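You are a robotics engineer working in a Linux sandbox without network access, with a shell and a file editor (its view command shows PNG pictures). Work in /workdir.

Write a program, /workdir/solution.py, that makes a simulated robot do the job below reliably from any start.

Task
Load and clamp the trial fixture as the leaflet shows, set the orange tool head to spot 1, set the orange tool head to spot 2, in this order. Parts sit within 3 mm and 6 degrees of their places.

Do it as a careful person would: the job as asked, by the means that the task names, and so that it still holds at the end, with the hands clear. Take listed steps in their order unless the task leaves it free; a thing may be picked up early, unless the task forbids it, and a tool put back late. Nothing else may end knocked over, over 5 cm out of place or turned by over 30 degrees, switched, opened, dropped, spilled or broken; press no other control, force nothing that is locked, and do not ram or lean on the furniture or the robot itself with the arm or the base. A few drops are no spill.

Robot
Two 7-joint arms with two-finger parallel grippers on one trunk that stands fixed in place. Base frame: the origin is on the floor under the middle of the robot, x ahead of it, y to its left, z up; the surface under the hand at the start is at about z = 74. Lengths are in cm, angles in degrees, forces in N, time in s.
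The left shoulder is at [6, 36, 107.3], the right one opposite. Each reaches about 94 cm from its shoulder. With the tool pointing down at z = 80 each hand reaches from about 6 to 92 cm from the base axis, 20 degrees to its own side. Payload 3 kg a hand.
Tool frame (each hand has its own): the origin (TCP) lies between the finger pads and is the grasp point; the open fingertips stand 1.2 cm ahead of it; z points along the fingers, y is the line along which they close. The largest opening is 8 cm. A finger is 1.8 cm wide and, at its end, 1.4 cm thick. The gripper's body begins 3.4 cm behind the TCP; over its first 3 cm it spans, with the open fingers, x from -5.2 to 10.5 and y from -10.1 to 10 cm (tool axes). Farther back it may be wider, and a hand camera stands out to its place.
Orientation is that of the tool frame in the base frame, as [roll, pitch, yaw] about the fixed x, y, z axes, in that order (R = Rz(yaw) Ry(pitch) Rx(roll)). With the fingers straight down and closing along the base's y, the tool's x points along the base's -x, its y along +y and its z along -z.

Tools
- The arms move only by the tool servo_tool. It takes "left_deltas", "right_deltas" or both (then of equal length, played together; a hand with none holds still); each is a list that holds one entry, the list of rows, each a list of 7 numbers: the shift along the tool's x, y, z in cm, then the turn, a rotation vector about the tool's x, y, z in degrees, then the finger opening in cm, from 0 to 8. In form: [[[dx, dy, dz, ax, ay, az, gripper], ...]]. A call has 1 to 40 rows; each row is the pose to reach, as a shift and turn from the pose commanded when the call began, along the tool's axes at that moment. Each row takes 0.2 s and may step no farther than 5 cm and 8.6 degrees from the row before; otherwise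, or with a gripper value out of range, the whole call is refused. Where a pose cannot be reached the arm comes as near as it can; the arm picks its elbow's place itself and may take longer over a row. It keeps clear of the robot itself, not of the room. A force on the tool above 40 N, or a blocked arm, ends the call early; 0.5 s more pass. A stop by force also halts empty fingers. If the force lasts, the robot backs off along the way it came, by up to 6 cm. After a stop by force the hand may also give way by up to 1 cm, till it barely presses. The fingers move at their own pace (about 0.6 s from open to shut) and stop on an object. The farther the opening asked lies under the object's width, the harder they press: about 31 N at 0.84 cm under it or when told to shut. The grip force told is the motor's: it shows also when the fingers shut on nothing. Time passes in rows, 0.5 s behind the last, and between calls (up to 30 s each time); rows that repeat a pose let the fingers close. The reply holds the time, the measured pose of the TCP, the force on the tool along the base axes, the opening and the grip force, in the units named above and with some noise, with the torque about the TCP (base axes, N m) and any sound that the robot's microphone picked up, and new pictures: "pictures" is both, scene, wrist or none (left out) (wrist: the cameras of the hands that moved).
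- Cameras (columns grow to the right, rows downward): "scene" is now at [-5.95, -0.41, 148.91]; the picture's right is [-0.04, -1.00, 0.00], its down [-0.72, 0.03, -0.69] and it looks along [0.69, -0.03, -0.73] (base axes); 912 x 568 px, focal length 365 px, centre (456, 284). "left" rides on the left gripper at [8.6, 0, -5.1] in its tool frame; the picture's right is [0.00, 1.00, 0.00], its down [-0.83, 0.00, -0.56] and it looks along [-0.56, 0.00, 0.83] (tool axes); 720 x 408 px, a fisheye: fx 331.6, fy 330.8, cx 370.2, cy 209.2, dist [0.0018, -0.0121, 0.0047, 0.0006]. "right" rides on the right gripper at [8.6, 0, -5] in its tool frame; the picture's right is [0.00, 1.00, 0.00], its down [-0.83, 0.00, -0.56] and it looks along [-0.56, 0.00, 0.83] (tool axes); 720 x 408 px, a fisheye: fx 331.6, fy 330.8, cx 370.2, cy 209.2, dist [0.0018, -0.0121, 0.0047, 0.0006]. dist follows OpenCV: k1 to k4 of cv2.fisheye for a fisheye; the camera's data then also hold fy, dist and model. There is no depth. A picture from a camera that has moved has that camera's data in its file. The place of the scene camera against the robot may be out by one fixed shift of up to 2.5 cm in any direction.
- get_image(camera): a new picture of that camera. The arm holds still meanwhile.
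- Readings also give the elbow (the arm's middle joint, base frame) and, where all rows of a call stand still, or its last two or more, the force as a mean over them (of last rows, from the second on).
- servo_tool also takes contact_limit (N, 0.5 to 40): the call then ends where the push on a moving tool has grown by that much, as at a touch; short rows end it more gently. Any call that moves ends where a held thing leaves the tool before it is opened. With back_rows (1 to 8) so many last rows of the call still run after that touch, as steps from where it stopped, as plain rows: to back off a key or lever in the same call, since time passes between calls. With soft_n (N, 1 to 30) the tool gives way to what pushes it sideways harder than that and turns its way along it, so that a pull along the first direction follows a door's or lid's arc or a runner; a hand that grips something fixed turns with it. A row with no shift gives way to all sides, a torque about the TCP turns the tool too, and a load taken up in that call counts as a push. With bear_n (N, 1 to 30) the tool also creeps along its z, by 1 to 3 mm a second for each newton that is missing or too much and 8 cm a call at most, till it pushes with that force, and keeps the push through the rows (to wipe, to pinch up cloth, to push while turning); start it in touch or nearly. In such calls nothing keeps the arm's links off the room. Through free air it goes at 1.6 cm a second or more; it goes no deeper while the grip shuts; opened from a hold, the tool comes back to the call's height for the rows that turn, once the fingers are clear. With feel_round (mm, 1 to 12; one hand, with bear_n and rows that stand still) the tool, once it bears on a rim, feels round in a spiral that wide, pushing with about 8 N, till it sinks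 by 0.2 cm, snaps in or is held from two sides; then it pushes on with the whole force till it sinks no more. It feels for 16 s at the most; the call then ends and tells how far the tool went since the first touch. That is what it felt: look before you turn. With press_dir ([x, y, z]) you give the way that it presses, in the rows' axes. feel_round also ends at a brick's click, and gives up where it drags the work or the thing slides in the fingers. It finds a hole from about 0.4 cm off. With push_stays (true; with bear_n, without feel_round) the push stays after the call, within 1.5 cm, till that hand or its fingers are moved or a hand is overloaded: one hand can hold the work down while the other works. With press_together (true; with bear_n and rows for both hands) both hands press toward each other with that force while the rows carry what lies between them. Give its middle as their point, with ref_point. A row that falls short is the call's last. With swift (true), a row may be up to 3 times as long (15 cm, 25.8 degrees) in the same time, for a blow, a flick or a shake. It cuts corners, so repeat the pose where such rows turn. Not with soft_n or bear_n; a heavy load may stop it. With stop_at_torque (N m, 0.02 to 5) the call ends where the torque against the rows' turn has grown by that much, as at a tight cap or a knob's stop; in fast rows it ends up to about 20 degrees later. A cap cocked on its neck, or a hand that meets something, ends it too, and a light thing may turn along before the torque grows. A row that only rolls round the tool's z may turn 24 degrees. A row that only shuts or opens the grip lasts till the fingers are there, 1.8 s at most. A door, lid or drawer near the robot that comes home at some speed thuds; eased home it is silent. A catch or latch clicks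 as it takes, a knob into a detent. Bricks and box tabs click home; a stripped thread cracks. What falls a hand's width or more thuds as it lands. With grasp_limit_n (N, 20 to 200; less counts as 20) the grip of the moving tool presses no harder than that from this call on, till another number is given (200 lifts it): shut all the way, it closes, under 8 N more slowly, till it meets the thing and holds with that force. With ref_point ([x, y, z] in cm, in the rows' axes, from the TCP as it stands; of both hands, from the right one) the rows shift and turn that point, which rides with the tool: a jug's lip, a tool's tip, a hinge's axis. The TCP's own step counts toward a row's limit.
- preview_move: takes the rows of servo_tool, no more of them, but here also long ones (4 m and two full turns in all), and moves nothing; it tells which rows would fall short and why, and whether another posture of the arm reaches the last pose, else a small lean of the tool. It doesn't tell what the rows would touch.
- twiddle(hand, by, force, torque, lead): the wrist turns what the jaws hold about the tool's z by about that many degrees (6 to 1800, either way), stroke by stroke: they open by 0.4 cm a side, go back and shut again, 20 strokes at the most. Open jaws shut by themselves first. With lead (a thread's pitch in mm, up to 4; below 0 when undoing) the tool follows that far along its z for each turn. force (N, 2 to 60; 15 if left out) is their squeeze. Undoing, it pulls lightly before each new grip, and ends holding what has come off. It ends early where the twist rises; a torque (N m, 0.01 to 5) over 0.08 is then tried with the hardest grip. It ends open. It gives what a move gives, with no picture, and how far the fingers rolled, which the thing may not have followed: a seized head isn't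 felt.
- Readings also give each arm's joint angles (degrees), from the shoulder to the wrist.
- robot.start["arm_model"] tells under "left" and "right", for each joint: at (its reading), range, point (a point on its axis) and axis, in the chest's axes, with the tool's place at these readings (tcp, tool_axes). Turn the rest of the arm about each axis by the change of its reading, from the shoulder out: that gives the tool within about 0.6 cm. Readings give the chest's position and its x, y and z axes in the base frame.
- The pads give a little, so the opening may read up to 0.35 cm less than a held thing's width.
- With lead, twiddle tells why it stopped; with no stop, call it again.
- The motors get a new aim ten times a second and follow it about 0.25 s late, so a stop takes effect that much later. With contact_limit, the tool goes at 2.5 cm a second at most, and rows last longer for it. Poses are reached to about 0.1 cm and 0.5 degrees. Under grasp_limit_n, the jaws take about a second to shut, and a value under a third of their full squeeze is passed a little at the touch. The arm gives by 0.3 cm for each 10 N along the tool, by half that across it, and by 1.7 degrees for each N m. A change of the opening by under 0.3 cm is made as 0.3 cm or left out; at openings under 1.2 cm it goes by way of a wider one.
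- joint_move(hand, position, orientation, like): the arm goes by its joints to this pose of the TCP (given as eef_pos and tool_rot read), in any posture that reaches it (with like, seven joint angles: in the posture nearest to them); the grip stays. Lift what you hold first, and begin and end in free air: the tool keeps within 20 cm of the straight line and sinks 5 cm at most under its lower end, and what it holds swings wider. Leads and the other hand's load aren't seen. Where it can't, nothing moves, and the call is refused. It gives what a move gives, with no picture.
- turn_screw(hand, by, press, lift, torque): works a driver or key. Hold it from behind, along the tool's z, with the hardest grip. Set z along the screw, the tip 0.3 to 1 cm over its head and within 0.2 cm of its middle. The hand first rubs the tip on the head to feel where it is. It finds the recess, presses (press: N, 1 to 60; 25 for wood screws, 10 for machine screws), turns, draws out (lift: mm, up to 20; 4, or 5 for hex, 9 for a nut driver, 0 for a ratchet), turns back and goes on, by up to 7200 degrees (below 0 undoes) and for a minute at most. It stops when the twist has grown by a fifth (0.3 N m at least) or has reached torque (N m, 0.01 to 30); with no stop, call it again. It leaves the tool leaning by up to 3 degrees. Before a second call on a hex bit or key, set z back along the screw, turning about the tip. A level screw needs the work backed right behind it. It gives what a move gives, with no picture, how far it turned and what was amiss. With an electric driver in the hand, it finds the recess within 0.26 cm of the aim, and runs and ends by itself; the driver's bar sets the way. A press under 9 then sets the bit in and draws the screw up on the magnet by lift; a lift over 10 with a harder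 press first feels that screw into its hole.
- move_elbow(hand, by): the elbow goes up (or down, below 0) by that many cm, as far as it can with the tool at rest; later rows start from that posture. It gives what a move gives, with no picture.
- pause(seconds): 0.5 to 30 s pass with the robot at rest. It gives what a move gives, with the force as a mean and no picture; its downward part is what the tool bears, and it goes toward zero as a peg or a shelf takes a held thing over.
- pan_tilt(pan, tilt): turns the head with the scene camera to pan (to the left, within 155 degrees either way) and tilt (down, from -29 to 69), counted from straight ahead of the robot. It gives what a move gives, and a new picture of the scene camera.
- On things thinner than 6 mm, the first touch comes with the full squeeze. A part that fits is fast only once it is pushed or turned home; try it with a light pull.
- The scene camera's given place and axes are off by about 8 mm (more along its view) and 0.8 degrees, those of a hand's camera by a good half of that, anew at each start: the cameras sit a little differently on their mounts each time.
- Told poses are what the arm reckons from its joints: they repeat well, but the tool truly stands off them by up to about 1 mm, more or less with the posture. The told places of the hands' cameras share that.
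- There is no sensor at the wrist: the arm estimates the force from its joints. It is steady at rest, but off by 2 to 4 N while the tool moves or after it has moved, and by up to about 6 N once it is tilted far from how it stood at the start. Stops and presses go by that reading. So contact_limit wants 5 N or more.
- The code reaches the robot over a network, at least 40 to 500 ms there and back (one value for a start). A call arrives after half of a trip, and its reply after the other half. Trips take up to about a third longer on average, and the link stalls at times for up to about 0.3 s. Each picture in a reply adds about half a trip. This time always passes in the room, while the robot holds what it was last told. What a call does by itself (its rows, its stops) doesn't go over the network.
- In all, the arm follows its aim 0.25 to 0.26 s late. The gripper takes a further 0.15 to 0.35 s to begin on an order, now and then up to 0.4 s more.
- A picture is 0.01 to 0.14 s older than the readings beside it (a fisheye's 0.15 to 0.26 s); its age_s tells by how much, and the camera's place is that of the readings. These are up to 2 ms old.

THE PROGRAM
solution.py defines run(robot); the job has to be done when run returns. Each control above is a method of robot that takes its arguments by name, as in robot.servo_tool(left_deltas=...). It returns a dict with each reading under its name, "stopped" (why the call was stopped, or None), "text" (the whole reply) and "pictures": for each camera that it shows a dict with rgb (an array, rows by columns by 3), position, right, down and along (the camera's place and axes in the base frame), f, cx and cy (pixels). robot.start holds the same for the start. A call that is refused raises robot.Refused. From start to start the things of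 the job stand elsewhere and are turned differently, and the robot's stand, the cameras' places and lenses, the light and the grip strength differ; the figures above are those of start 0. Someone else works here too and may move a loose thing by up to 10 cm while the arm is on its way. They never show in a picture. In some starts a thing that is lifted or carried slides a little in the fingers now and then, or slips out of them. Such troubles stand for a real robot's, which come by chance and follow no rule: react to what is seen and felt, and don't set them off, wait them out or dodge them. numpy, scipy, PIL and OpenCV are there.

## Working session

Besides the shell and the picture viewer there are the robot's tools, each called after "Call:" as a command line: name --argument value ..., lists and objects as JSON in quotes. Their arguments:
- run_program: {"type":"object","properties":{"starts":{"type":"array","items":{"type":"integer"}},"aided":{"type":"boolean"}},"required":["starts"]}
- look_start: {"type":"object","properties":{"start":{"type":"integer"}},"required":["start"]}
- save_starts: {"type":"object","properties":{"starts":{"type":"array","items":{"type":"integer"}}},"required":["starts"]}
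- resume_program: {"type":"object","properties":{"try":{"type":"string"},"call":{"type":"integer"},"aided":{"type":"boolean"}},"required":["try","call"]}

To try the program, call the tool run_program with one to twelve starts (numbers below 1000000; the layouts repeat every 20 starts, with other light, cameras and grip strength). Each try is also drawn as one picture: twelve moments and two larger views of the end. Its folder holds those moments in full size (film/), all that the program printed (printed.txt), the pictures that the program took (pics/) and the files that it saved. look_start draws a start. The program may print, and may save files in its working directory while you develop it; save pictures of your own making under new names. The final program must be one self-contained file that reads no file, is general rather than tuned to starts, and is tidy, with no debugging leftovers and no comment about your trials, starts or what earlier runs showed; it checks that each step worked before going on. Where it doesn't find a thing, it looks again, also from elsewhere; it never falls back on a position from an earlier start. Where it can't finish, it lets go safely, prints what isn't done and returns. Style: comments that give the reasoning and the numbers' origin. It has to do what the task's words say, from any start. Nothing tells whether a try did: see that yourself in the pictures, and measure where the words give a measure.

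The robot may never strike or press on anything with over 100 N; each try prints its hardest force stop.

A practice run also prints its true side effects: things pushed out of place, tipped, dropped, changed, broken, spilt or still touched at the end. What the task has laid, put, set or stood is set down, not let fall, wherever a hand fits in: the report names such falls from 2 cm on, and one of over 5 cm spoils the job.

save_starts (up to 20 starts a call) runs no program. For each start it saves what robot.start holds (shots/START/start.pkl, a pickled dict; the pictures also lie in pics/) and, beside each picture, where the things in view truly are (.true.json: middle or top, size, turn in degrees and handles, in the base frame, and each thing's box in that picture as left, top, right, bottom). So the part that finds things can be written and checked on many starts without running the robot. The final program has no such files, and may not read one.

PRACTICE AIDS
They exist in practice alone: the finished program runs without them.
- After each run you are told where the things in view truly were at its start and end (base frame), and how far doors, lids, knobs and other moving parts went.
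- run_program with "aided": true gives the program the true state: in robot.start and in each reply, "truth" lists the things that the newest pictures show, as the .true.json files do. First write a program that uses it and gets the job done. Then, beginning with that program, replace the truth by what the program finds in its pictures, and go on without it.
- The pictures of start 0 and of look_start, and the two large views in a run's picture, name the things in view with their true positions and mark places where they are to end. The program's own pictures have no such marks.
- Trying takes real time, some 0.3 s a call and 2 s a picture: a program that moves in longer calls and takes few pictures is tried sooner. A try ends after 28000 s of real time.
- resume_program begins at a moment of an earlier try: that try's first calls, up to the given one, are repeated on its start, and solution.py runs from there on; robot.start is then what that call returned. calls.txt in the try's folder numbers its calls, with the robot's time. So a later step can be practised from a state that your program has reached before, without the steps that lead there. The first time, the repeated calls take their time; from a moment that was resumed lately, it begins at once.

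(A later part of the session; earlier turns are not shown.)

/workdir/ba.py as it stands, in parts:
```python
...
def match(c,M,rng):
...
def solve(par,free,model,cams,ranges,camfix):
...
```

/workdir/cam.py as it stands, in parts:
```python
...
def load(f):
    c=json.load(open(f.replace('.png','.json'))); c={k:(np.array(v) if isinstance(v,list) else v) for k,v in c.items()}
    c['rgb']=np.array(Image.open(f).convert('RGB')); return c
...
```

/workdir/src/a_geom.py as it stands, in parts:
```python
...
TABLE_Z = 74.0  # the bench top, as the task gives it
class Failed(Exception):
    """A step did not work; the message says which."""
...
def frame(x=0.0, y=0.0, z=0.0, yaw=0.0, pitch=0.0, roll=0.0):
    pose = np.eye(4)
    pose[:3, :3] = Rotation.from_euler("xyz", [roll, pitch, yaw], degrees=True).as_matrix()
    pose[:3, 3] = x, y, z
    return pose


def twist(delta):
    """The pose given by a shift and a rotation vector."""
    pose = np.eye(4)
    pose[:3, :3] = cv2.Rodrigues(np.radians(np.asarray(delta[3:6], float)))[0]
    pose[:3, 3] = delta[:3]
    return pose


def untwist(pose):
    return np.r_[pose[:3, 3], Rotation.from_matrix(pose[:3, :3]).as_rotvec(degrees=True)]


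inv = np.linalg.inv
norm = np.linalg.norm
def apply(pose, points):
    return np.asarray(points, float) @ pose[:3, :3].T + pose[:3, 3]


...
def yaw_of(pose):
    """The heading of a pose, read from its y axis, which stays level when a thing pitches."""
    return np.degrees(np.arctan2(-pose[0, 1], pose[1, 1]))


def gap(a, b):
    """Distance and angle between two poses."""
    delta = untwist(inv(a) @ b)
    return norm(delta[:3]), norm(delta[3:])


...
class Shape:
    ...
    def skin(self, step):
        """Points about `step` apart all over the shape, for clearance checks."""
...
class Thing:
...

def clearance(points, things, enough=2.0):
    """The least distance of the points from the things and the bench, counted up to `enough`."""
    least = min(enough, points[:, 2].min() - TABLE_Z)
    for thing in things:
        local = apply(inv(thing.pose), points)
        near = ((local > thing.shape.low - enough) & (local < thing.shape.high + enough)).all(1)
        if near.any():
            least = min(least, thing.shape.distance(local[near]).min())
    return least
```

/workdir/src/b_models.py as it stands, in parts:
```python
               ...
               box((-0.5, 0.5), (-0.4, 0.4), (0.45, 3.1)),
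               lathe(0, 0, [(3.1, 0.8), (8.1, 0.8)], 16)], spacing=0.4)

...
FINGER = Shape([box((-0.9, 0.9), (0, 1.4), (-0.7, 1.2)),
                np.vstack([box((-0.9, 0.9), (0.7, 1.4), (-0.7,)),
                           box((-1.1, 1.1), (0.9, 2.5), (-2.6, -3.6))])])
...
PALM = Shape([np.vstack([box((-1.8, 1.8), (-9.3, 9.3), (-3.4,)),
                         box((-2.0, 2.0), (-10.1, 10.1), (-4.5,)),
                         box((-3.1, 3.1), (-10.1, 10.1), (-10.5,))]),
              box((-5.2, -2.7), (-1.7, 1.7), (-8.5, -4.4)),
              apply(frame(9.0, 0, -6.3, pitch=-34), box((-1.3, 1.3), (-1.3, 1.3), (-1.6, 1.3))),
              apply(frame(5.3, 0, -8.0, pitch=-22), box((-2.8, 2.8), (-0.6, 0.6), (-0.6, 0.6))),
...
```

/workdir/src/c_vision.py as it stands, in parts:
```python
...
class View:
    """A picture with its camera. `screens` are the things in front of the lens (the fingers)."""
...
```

View /workdir/pics/a.png

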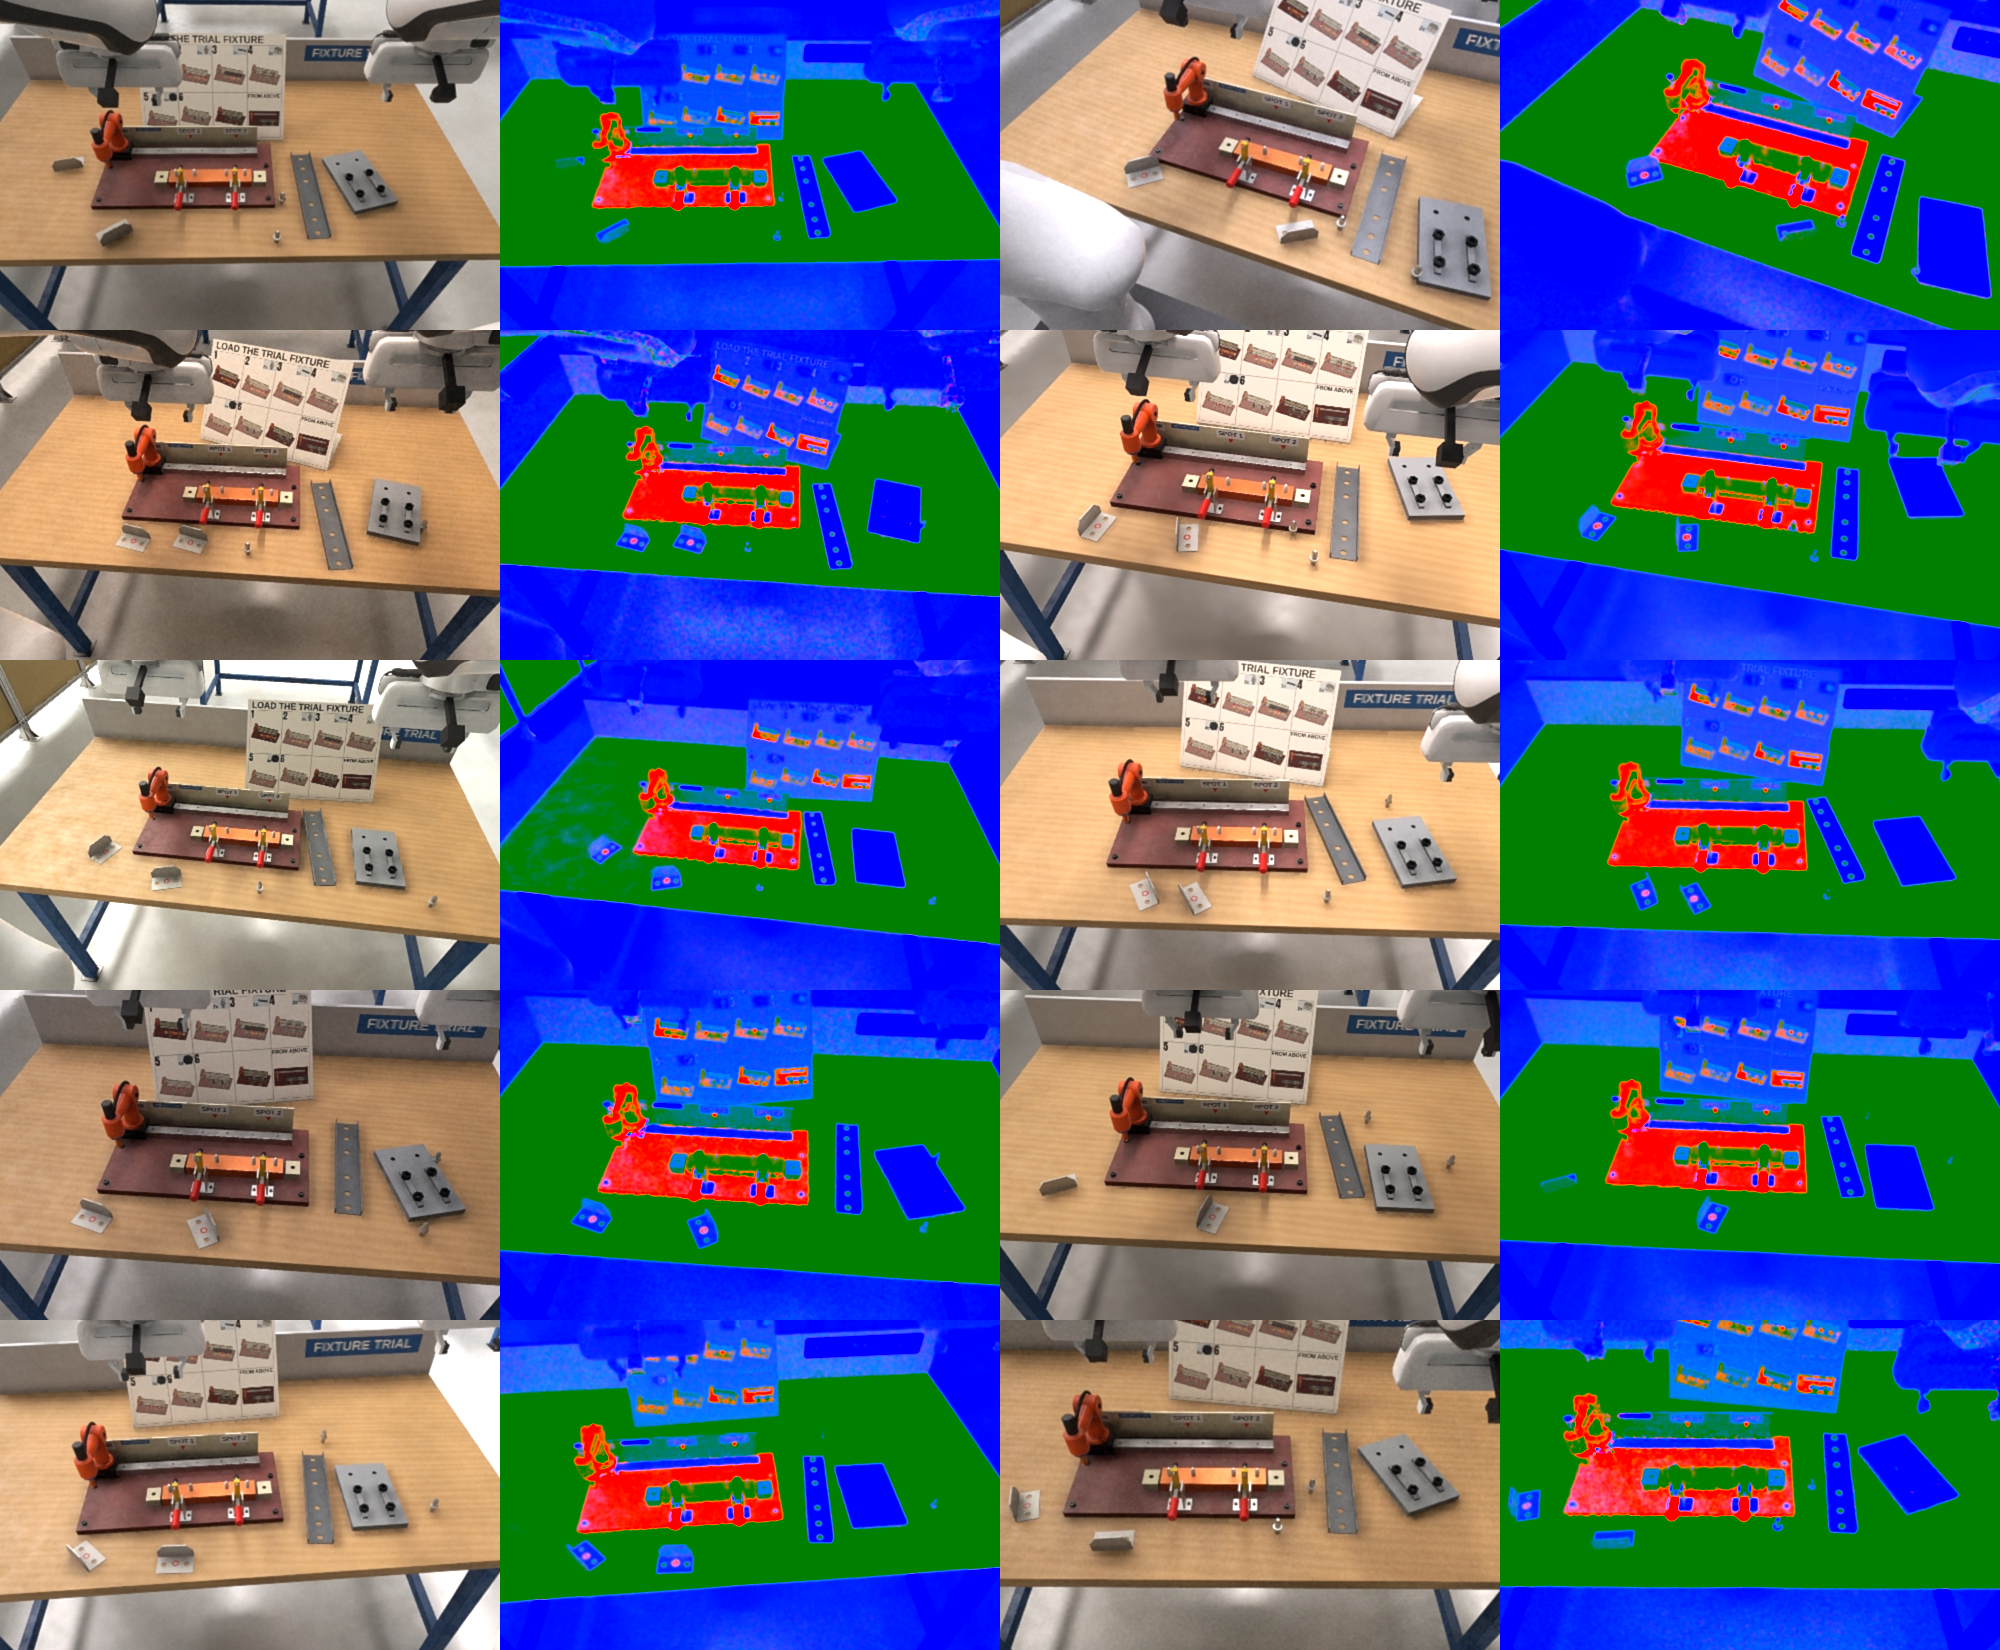

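```bash
cd /workdir; python - <<'EOF'
import re
s=open('src/a_geom.py').read()
i=s.index('def clearance(')
s=s[:i]+'''def clearance(points, poses, things, enough=3.0):
    """For each pose, how near the points come to the things or the bench (up to `enough`)."""
    points = np.array([apply(pose, points) for pose in poses])
    least = np.minimum(enough, points[..., 2] - TABLE_Z)
    for thing in things:
        corners = apply(thing.pose, thing.shape.corners)
        near = np.ones(least.shape, bool)
        for axis, (low, high) in enumerate(zip(corners.min(0) - enough, corners.max(0) + enough)):
            near &= (points[..., axis] > low) & (points[..., axis] < high)
        if near.any():
            distance = thing.shape.distance(apply(inv(thing.pose), points[near]))
            least[near] = np.minimum(least[near], distance)
    return least.min(1)
'''
open('src/a_geom.py','w').write(s)
s=open('src/b_models.py').read()
s=s.replace('(8.1, 0.8)','(7.9, 0.8)')
open('src/b_models.py','w').write(s)
EOF
cat > src/d_hand.py <<'EOF'


# ------------------------------------------------------------------------------------ hands

PALM_SKIN, FINGER_SKIN = PALM.skin(1.1), FINGER.skin(0.6)


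def tool(x, y, z, yaw=0.0, tilt=0.0):
    """A tool pose. At yaw 0 the fingers close along y and the camera is on the robot's side.

    Tilt raises the camera, which looks straight down at 34 degrees.
    """
    return frame(x, y, z, yaw, tilt) @ np.diag([-1.0, 1.0, -1.0, 1.0])


def fingers(pose, width):
    return [Thing(FINGER, pose @ frame(yaw=yaw) @ frame(y=width / 2)) for yaw in (0, 180)]


def finger_points(width):
    return np.vstack([apply(finger.pose, FINGER_SKIN) for finger in fingers(np.eye(4), width)])


class Hand:
    """One arm with its gripper and camera."""

    def __init__(self, robot, name):
        self.robot, self.name = robot, name
        self.side = 1 if name == "left" else -1
        self.home = tool(44, 46 * self.side, 106)  # out of the other arm's way, above all things
        self.mount = np.eye(4)                     # the camera's offset from its told place
        self.part, self.hold = None, None          # what it holds, and that in the tool's frame
        model = robot.start["arm_model"][name]
        chest = frame(*robot.start["chest position"])
        chest[:3, :3] = np.transpose(robot.start["chest axes"])
        self.pivots = apply(chest, model["point"])
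        self.axes = np.array(model["axis"]) @ chest[:3, :3].T
        self.model_angles, self.limits = np.array(model["at"]), np.transpose(model["range"])
        self.read(robot.start)
        self.model_pose = self.pose
        self.opening = min(8.0, self.width)

    def read(self, reply):
        self.pose = frame(*reply[self.name + "_eef_pos"], *reply[self.name + "_tool_rot"][::-1])
        self.width = reply[self.name + "_grip_width"]
        self.force = np.array(reply[self.name + "_contact_force"])
        self.angles = np.array(reply[self.name + "_joint angles"])
        self.reply = reply

    def polar(self, pose):
        """Distance and bearing from the shoulder, and about what the last joint must read."""
        x, y = pose[:2, 3] - self.pivots[0, :2]
        bearing = np.degrees(np.arctan2(y, x))
        seam = self.limits[:, 6].mean() - 180  # the middle of what the last joint cannot reach
        return np.hypot(x, y), bearing, (self.side * (yaw_of(pose) - bearing) - seam) % 360 + seam

    def posture(self, pose):
        """Joint angles that reach a pose with the elbow up and with room to spare, or None."""
        distance, bearing, wrist = self.polar(pose)
        if distance > 92:
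            return None
        angles = np.array([-self.side * bearing, np.interp(distance, (30, 60, 80), (5, 30, 65)), 0,
                           np.interp(distance, (30, 60, 80), (165, 115, 55)), 0, 30, wrist])
        for _ in range(30):  # damped Newton steps
            link, pivots, axes = np.eye(4), [], []
            for pivot, axis, turn in zip(self.pivots, self.axes, angles - self.model_angles):
                pivots.append(apply(link, pivot))
                axes.append(link[:3, :3] @ axis)
                joint = twist([0, 0, 0, *axis * turn])
                joint[:3, 3] = pivot - apply(joint, pivot)
                link = link @ joint
            now = link @ self.model_pose
            miss = np.r_[pose[:3, 3] - now[:3, 3], untwist(pose @ inv(now))[3:]]
            if norm(miss) < 0.1:
                # The arm will not straighten its elbow beyond 48 degrees, and it swings the elbow
                # out when the wrist comes within 15 degrees of a limit.
                fits = ((angles > self.limits[0] + [10, 10, 10, 46, 15, 15, 15])
                        & (angles < self.limits[1] - [10, 10, 10, 4, 15, 15, 15]))
                return angles if fits.all() else None
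            rates = np.c_[np.radians(np.cross(axes, now[:3, 3] - pivots)), axes].T
            step = rates.T @ np.linalg.solve(rates @ rates.T + 1e-3 * np.eye(6), miss)
            angles = angles + step * min(1, 15 / abs(step).max())
        return None

    def reaches(self, *poses):
        return all(self.posture(pose) is not None for pose in poses)

    def line(self, start, end, step):
        """Poses from start to end, turning the way round that the wrist's range allows."""
        (_, bearing0, wrist0), (_, bearing1, wrist1) = self.polar(start), self.polar(end)
        turn = bearing1 - bearing0 + self.side * (wrist1 - wrist0)
        lean = untwist(inv(frame(yaw=turn) @ start) @ end)[3:]
        shift = end[:3, 3] - start[:3, 3]
        count = max(norm(shift) / step, (abs(turn) + norm(lean)) / 8)
        # Half steps at both ends start and stop the load gently.
        shares = np.cumsum([0.5] + [1] * int(count) + [0.5] if count > 0.5 else [1])
        poses = []
        for share in shares / shares[-1]:
            poses.append(frame(yaw=turn * share) @ start @ twist([0, 0, 0, *lean * share]))
            poses[-1][:3, 3] = start[:3, 3] + shift * share
        return poses

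    def servo(self, poses, **options):
        back = inv(self.pose)
        rows = [[*untwist(back @ pose).tolist(), float(self.opening)] for pose in poses]
        self.read(self.robot.servo_tool(**{self.name + "_deltas": [rows]}, **options))

    def move(self, *corners, step=4.5, **options):
        """Go straight from corner to corner; a stop or a shortfall raises Failed."""
        poses = [self.pose]
        for corner in corners:
            if len(poses) == 1 or max(gap(poses[-1], corner)) > 0.05:
                poses += self.line(poses[-1], corner, step) + [corner]  # the arm lags by a row
        while len(poses) > 1:
            count = 1  # a call takes 40 rows, and a rotation vector is plain up to half a turn
            while count < min(40, len(poses) - 1) and gap(poses[0], poses[count])[1] < 160:
                count += 1
            self.servo(poses[1:count + 1], **options)
            poses = poses[count:]
            distance, angle = gap(self.pose, poses[0])
            if self.reply["stopped"] or distance > 1.0 or angle > 4:
                raise Failed(f"the {self.name} arm stopped short: {self.reply['stopped']}")
            if len(poses) > 1:
                poses.insert(0, self.pose)

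    def set_fingers(self, opening, **options):
        self.opening = opening
        self.servo([self.pose] * 3, **options)

    def view(self):
        """A picture from the hand's camera, once the arm has come to rest."""
        self.servo([self.pose], pictures="wrist")
        return View(self.reply["pictures"][self.name], self.mount, fingers(self.pose, self.width))
EOF
cat > t3.py <<'EOF'
from dev import *
import re
class R: start=pickle.load(open('shots/0/start.pkl','rb'))
H={n:Hand(R,n) for n in('left','right')}
print(len(PALM_SKIN),len(FINGER_SKIN))
for l in open('runs/006_start0/printed.txt').readlines()[::4]:
    m=re.match(r'(left|right) t .* at \[(.*?)\] (\[.*?\]) f .* (\[.*\])$',l.strip())
    if not m: continue
    p=frame(*map(float,m[2].split()),*eval(m[3])[::-1]); t=time.time(); q=H[m[1]].posture(p)
    print(m[1],p[:3,3],round(yaw_of(p)),m[4],None if q is None else q.round(),round(1000*(time.time()-t),1))
for l in pickle.load(open('runs/005_start13/meas.pkl','rb')):
    T=np.eye(4);T[:3,:3]=l['R'];T[:3,3]=l['p']; print(l['p'],round(yaw_of(T)),l['j'],[None if (q:=h.posture(T)) is None else q.round() for h in H.values()])
EOF
python t3.py; head -40 runs/003_start15/printed.txt | cut -c1-250
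```

```text
1316 121
left [ 45.01  45.02 108.01] 0 [0.9, -27.0, -12.9, 144.0, -6.3, 62.5, -7.8] [-13. -26.  -0. 144.   0.  62. -13.] 2.1
right [ 55.57 -11.27  77.4 ] 90 [16.8, 32.0, 8.6, 124.5, -11.4, 24.1, -55.4] [ 27.  32.  -0. 125.  -0.  23. -63.] 1.0
right [61.99 19.81 92.03] 90 [37.9, 59.1, 14.4, 49.7, -13.2, 72.4, -40.5] None 1.5
right [44.   -9.31 77.3 ] 90 [23.9, 23.6, 8.7, 142.0, -13.7, 15.0, -44.7] [ 35.  23.  -0. 142.  -0.  14. -55.] 0.9
right [62.07 -5.74 92.02] 90 [16.3, 25.8, 13.0, 106.9, -7.6, 48.1, -56.7] [ 28.  25.  -0. 107.  -0.  48. -62.] 0.9
right [ 59.15 -18.73  75.42] 3 [19.7, 34.9, -1.4, 122.7, 2.6, 22.3, 13.2] [ 18.  35.   0. 123.   0.  22.  15.] 0.9
right [62.98  7.04 89.55] 90 [24.9, 41.2, 15.4, 85.9, -12.6, 54.3, -45.7] [ 37.  40.  -0.  86.  -0.  53. -52.] 1.2
right [62.09  7.   79.4 ] 90 [26.1, 49.9, 13.8, 86.7, -14.8, 45.3, -44.4] [ 37.  49.   0.  87.   0.  44. -53.] 0.9
left [ 47.11  29.26 100.03] -53 [18.5, -17.3, -9.2, 148.4, -3.6, 48.9, -40.8] [  9. -17.  -0. 148.  -0.  49. -43.] 1.4
left [46.94 40.05 77.56] 70 [24.9, 21.0, -22.9, 149.9, 36.6, 13.2, 37.5] [ -5.  18.  -0. 152.  -0.  10.  65.] 0.9
left [47.1  39.96 97.96] -20 [50.2, -27.1, -56.6, 149.1, -29.2, 50.4, -3.8] [ -6. -16.   0. 150.   0.  45. -26.] 1.2
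left [46.58 38.93 77.48] -110 [55.8, 31.3, -52.4, 148.9, -69.2, 10.4, -32.6] [ 45.  26. -43. 148. -77.  17. -28.] 2.2
left [50.12 13.62 91.62] -90 [76.0, 19.8, -41.5, 123.5, -17.1, 62.9, -45.4] [ 46.  15. -10. 123. -27.  66. -38.] 1.5
left [64.14 12.26 81.72] -90 [57.9, 49.9, -33.9, 93.7, -4.8, 60.7, -56.8] [ 43.  45. -16.  93. -20.  63. -48.] 1.5
right [ 55.99 -31.32  89.97] 15 [5.3, 8.1, 0.0, 136.9, -0.3, 35.0, -9.1] [  6.   8.  -0. 137.  -0.  35.  -9.] 0.9
right [61.94 15.87 81.93] 0 [38.6, 57.7, 6.6, 66.6, -6.8, 56.1, 45.8] [43. 58. -0. 67. -0. 56. 43.] 1.2
right [ 57.45 -37.09  77.83] -28 [4.9, 27.1, -5.2, 132.8, 7.3, 20.3, 21.5] [ -1.  27.   0. 133.   0.  20.  27.] 1.0
right [61.93 11.11 90.02] 0 [34.7, 43.4, 7.2, 79.7, -5.9, 57.2, 43.2] [40. 43. -0. 80. -0. 57. 40.] 1.6
right [61.84 11.09 80.9 ] 0 [35.2, 51.7, 6.4, 79.4, -6.5, 49.3, 43.6] [40. 51.  0. 80.  0. 49. 40.] 0.9
right [ 55.01 -35.08  99.96] 0 [6.9, -4.6, -5.8, 135.3, -0.2, 49.2, 1.1] [  1.  -5.   0. 135.   0.  49.   1.] 1.3
left [49.32 13.49 81.05] 0 [86.7, 41.6, -61.5, 146.6, -47.0, -22.5, 89.1] None 2.2
left [51.32 13.52 85.44] 0 [17.3, 14.2, 8.5, 138.8, -9.5, 23.5, 34.2] [ 28.  14.  -2. 139.  -3.  23.  30.] 1.0
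left [55.33 13.5  87.4 ] 0 [8.5, 25.5, 14.6, 112.9, 2.1, 61.6, 21.7] [ 19.  25.   4. 113.   7.  62.  18.] 1.2
left [62.19 32.68 99.23] 0 [-3.2, 7.5, 6.7, 121.4, -0.9, 50.7, 4.2] [  3.   7.   0. 121.   0.  51.   3.] 1.2
left [ 45.03  44.96 108.2 ] 0 [-2.9, -26.8, -9.2, 143.8, -4.7, 62.6, -9.1] [-13. -26.   0. 144.  -0.  62. -13.] 1.5
[60.2  16.99 97.34] 0 [9.1, 28.1, 8.8, 91.9, 4.7, 88.7, 16.5] [array([14., 28.,  3., 92.,  7., 89., 15.]), None]
[52.44 16.98 92.89] 0 [12.6, 4.7, 9.7, 136.0, -1.2, 39.7, 23.3] [array([ 22.,   5.,   0., 136.,   0.,  40.,  22.]), array([49., 36.,  0., 88.,  0., 56., 48.])]
[59.52 24.97 86.82] 0 [5.5, 26.1, 5.4, 111.7, 1.7, 61.8, 9.5] [array([  9.,  26.,   2., 112.,   3.,  62.,   8.]), None]
[59.49  8.96 86.83] 0 [15.8, 33.7, 10.0, 99.6, 2.9, 65.3, 23.4] [array([ 21.,  33.,   4., 100.,   6.,  66.,  21.]), array([32., 51.,  7., 70.,  7., 76., 35.])]
[54.82  4.78 92.86] 60 [31.7, 15.8, 0.9, 120.3, -0.3, 43.9, 92.9] [array([ 32.,  16.,   0., 120.,   0.,  44.,  93.]), array([ 40.,  24.,  -0., 107.,  -0.,  49., -20.])]
[53.85  5.16 89.4 ] 85 [86.5, 39.3, -52.1, 109.6, 5.6, 61.4, 118.6] [None, array([  9.,  26.,  32., 122.,  32.,  17., -78.])]
[57.06 14.4  94.42] 85 [70.9, 15.5, -50.8, 126.0, 30.9, 45.3, 84.1] [array([ 14.,  10.,   7., 127.,  13.,  41.,  96.]), array([ 49.,  43.,  -4.,  72.,  -4.,  72., -38.])]
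[56.6  34.79 97.36] 85 [87.5, 10.2, -80.5, 133.3, -20.2, 47.8, 106.2] [None, None]
[55.35 20.29 97.16] -60 [138.8, -12.8, -117.5, 124.6, -20.5, 59.2, -26.4] [array([ 23.,   6.,  -3., 125.,  -7.,  57., -36.]), None]
[54.23 15.96 92.59] -90 [125.4, -23.9, -106.8, 135.8, -15.1, 33.4, -61.5] [array([  9.,   7.,  11., 135.,  23.,  35., -88.]), None]
[58.7  10.67 93.49] -130 [150.2, -30.5, -118.2, 117.7, -46.6, 54.7, -71.5] [array([ 35.,  15.,  -8., 121., -11.,  42., -94.]), array([  40.,   30.,    1.,   99.,    1.,   41., -190.])]
[59.46 17.   93.57] 180 [128.9, -35.0, -106.4, 125.9, -54.6, 46.3, -123.3] [array([  23.,   10.,   -3.,  130.,   -6.,   30., -155.]), array([  50.,   41.,   -5.,   80.,   -5.,   52., -131.])]
[60.26  0.35 94.58] -84 [163.7, -76.7, -90.2, 87.1, -79.7, 104.9, -13.6] [array([ 41.,  31.,  -6.,  92.,  -8.,  67., -44.]), None]
[60.21  0.36 94.55] -84 [163.6, -77.9, -89.1, 87.2, -81.0, 105.9, -13.4] [array([ 41.,  31.,  -6.,  93.,  -8.,  67., -44.]), None]
[60.23  0.31 94.53] -84 [163.8, -76.5, -90.5, 87.0, -79.5, 104.7, -13.7] [array([ 41.,  31.,  -6.,  93.,  -8.,  67., -44.]), None]
[45.01 -4.46 83.  ] -80 [144.2, -82.7, -102.9, 126.9, -96.1, 55.8, 12.5] [array([ 24.,  25.,  22., 134.,  22.,   7., -58.]), None]
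[43.95 -5.13 81.46] -50 [143.6, -82.9, -107.6, 133.1, -129.2, 51.6, 62.7] [None, None]
[44.32 -6.61 83.37] -10 [156.1, -83.4, -97.3, 121.0, -98.3, 79.9, 88.7] [array([ 56.,  24.,  -7., 128.,  -9.,  20.,  48.]), array([ 49.,  15., -11., 144., -18.,  15.,  65.])]
[ 47.06 -11.1   84.01] -13 [163.8, -96.4, -89.8, 108.5, -102.1, 91.1, 78.7] [array([ 53.,  30.,  -3., 114.,  -4.,  30.,  40.]), array([ 37.,  13.,  -5., 144., -10.,  19.,  54.])]
[42.43 22.67 90.62] -40 [115.3, -81.0, -84.4, 137.5, -68.8, 103.9, 33.7] [array([ 24.,  -1.,  -2., 144.,  -7.,  56., -13.]), array([42., 36., 15., 95., 15., 50., 85.])]
[37.46 21.36 89.8 ] 20 [98.7, -81.7, -83.7, 158.1, -80.9, 84.4, 96.6] [array([ 25., -15.,   0., 166.,   1.,  29.,  44.]), array([ 61.,  30.,  -0., 103.,  -0.,  48.,  42.])]
[{'name': 'locating pin', 'centre': [46.1, -35.8, 76.1], 'size': [1.8, 1.8, 4.3], 'yaw': 80.0, 'tilt': 0, 'foot_top_z': [74.0, 78.3]}, {'name': 'seat bracket', 'centre': [43.5, 50.6, 76.0], 'size': [7.6, 4.3, 4.0], 'yaw': -105.0, 'tilt': 0, 'foot_top
right t 1.6 cmd [ 45. -45. 110.] at [ 44.94 -45.08 109.94] [179.8, 0.2, 180.0] f [ 0.7  0.8 -0.1] w 7.99 [-6.3, -27.6, -6.2, 142.1, -3.0, 65.3, -10.6]
left t 2.7 cmd [ 45.  15. 112.] at [ 45.01  14.96 111.91] [180.0, 0.1, 180.0] f [-2.1  0.7  0.6] w 7.99 [22.1, -20.4, 5.6, 133.0, 2.1, 67.2, 26.6]
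left t 4.6 cmd [ 60.03  13.6  106.62] at [ 60.05  13.61 106.6 ] [-179.9, 24.9, -180.0] f [-2.1  0.   0.9] w 7.99 [15.9, -2.2, 7.5, 129.6, -18.3, 30.9, 37.4]
left t 6.7 cmd [ 74.99  24.   104.14] at [ 74.98  23.98 104.14] [179.9, 20.1, 180.0] f [-2.1  0.1  1.5] w 7.99 [7.4, 18.9, 3.2, 104.0, -7.6, 37.6, 15.5]
left t 8.6 cmd [ 74.99  14.   104.14] at [ 75.    13.99 104.05] [179.9, 20.1, 180.0] f [-1.8  1.1  1.1] w 7.99 [15.3, 23.4, 3.8, 97.0, -12.0, 41.2, 26.3]
left t 10.3 cmd [ 74.99   3.   104.14] at [ 75.02   3.   104.11] [179.9, 20.1, 180.0] f [-1.5 -0.6  0.9] w 7.99 [23.7, 31.6, 4.2, 83.6, -15.3, 47.8, 35.6]
left t 11.8 cmd [70.65  3.   96.8 ] at [70.64  3.   96.76] [180.0, 10.1, -179.9] f [-3.2  2.1  0.9] w 7.99 [22.5, 32.5, 6.5, 90.2, -10.9, 49.0, 34.3]
left t 13.6 cmd [70.65 14.   96.8 ] at [70.66 14.   96.77] [-179.9, 10.1, -179.9] f [-2.2 -0.5  0.3] w 7.99 [14.3, 24.9, 5.6, 102.7, -8.2, 43.3, 24.8]
left t 15.4 cmd [70.65 24.   96.8 ] at [70.64 24.01 96.78] [180.0, 10.1, -179.9] f [-3.6 -0.5  1.3] w 7.99 [6.7, 20.5, 4.4, 109.5, -5.2, 40.2, 14.4]
left t 17.9 cmd [46.18 12.   99.46] at [46.19 12.02 99.46] [-179.8, -19.9, -179.9] f [-2.3  0.9  0.6] w 7.99 [14.1, 1.7, 13.3, 126.1, 9.5, 70.2, 23.0]
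left t 19.7 cmd [45.73  5.   91.66] at [45.69  4.99 91.68] [-179.9, -9.9, 179.9] f [-2.4  0.3  2.4] w 7.99 [19.7, 9.7, 16.9, 130.1, 4.2, 48.6, 33.5]
left t 21.6 cmd [45.73 19.   91.66] at [45.71 19.   91.65] [-179.9, -9.9, 179.9] f [-1.8 -0.5  0.8] w 7.99 [11.6, -0.6, 10.5, 143.1, 5.4, 46.7, 18.0]
left t 23.0 cmd [ 45.71  19.   101.65] at [ 45.7   19.   101.61] [-179.9, -9.9, 180.0] f [-2.9  2.5  1.1] w 7.99 [11.5, -11.1, 10.1, 137.9, 6.3, 62.4, 17.8]
left t 26.5 cmd [45.1 12.6 95.7] at [45.1  12.59 95.64] [-179.7, -0.2, -89.9] f [-2.8 -1.1  2. ] w 7.99 [7.4, -6.3, 23.7, 144.3, 3.9, 41.3, 118.1]
left t 27.8 cmd [ 41.1  12.  108. ] at [ 41.12  12.04 107.99] [180.0, 0.0, -90.0] f [-0.9 -0.5  1.7] w 7.99 [10.2, -23.5, 22.3, 139.9, 9.8, 62.3, 116.3]
left t 29.7 cmd [ 49.09  25.63 101.74] at [ 49.11  25.61 101.72] [179.8, 15.0, -100.2] f [-2.1  0.1  1. ] w 7.99 [-0.6, -13.3, 18.6, 141.3, -13.2, 54.1, 105.3]
left t 32.7 cmd [ 41.1  32.  110. ] at [ 41.11  31.95 109.97] [-180.0, 0.2, 179.9] f [-2.7  2.   2. ] w 7.99 [16.2, -37.0, -8.4, 148.8, -5.5, 67.8, 11.4]
left t 34.3 cmd [41.82 37.   99.77] at [41.8  37.02 99.82] [180.0, 14.7, 179.9] f [-0.7  0.   0.5] w 7.99 [9.3, -36.2, -13.7, 168.3, -13.6, 33.0, 7.5]
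left t 36.1 cmd [ 35.  55. 110.] at [ 34.96  54.97 110.02] [-179.9, 0.3, 179.9] f [-1.7  0.4  0.2] w 7.99 [-1.0, -43.2, -27.7, 149.1, -19.4, 71.5, -15.7]
time: 37.3
left_eef_pos: [35.0, 55.03, 110.0]
left_tool_rot: [179.9, 0.1, -180.0]
left_contact_force: [-2.7, 0.4, -0.3]
left_ft_torque: [-0.06, -0.41, -0.09]
left_grip_width: 7.99
left_grasp_force: 0.0
left_joint angles: [-1.0, -43.0, -27.6, 149.0, -19.5, 71.5, -15.5]
left_elbow: [-10.3, 39.5, 135.42]
right_eef_pos: [44.99, -44.99, 109.98]
right_tool_rot: [-180.0, 0.0, -180.0]
right_contact_force: [0.0, 1.2, -0.5]
right_ft_torque: [0.02, -0.15, 0.01]
right_grip_width: 7.99
right_grasp_force: 0.0
right_joint angles: [-6.2, -27.4, -6.1, 141.9, -3.1, 65.4, -10.4]
right_elbow: [-1.29, -36.1, 139.08]
chest position: [0.02, -0.01, 107.31]
chest axes: [[1.0, 0.0, 0.0], [0.0, 1.0, 0.0], [0.0, 0.0, 1.0]]
head pan, tilt: [10.1, 55.0]
```

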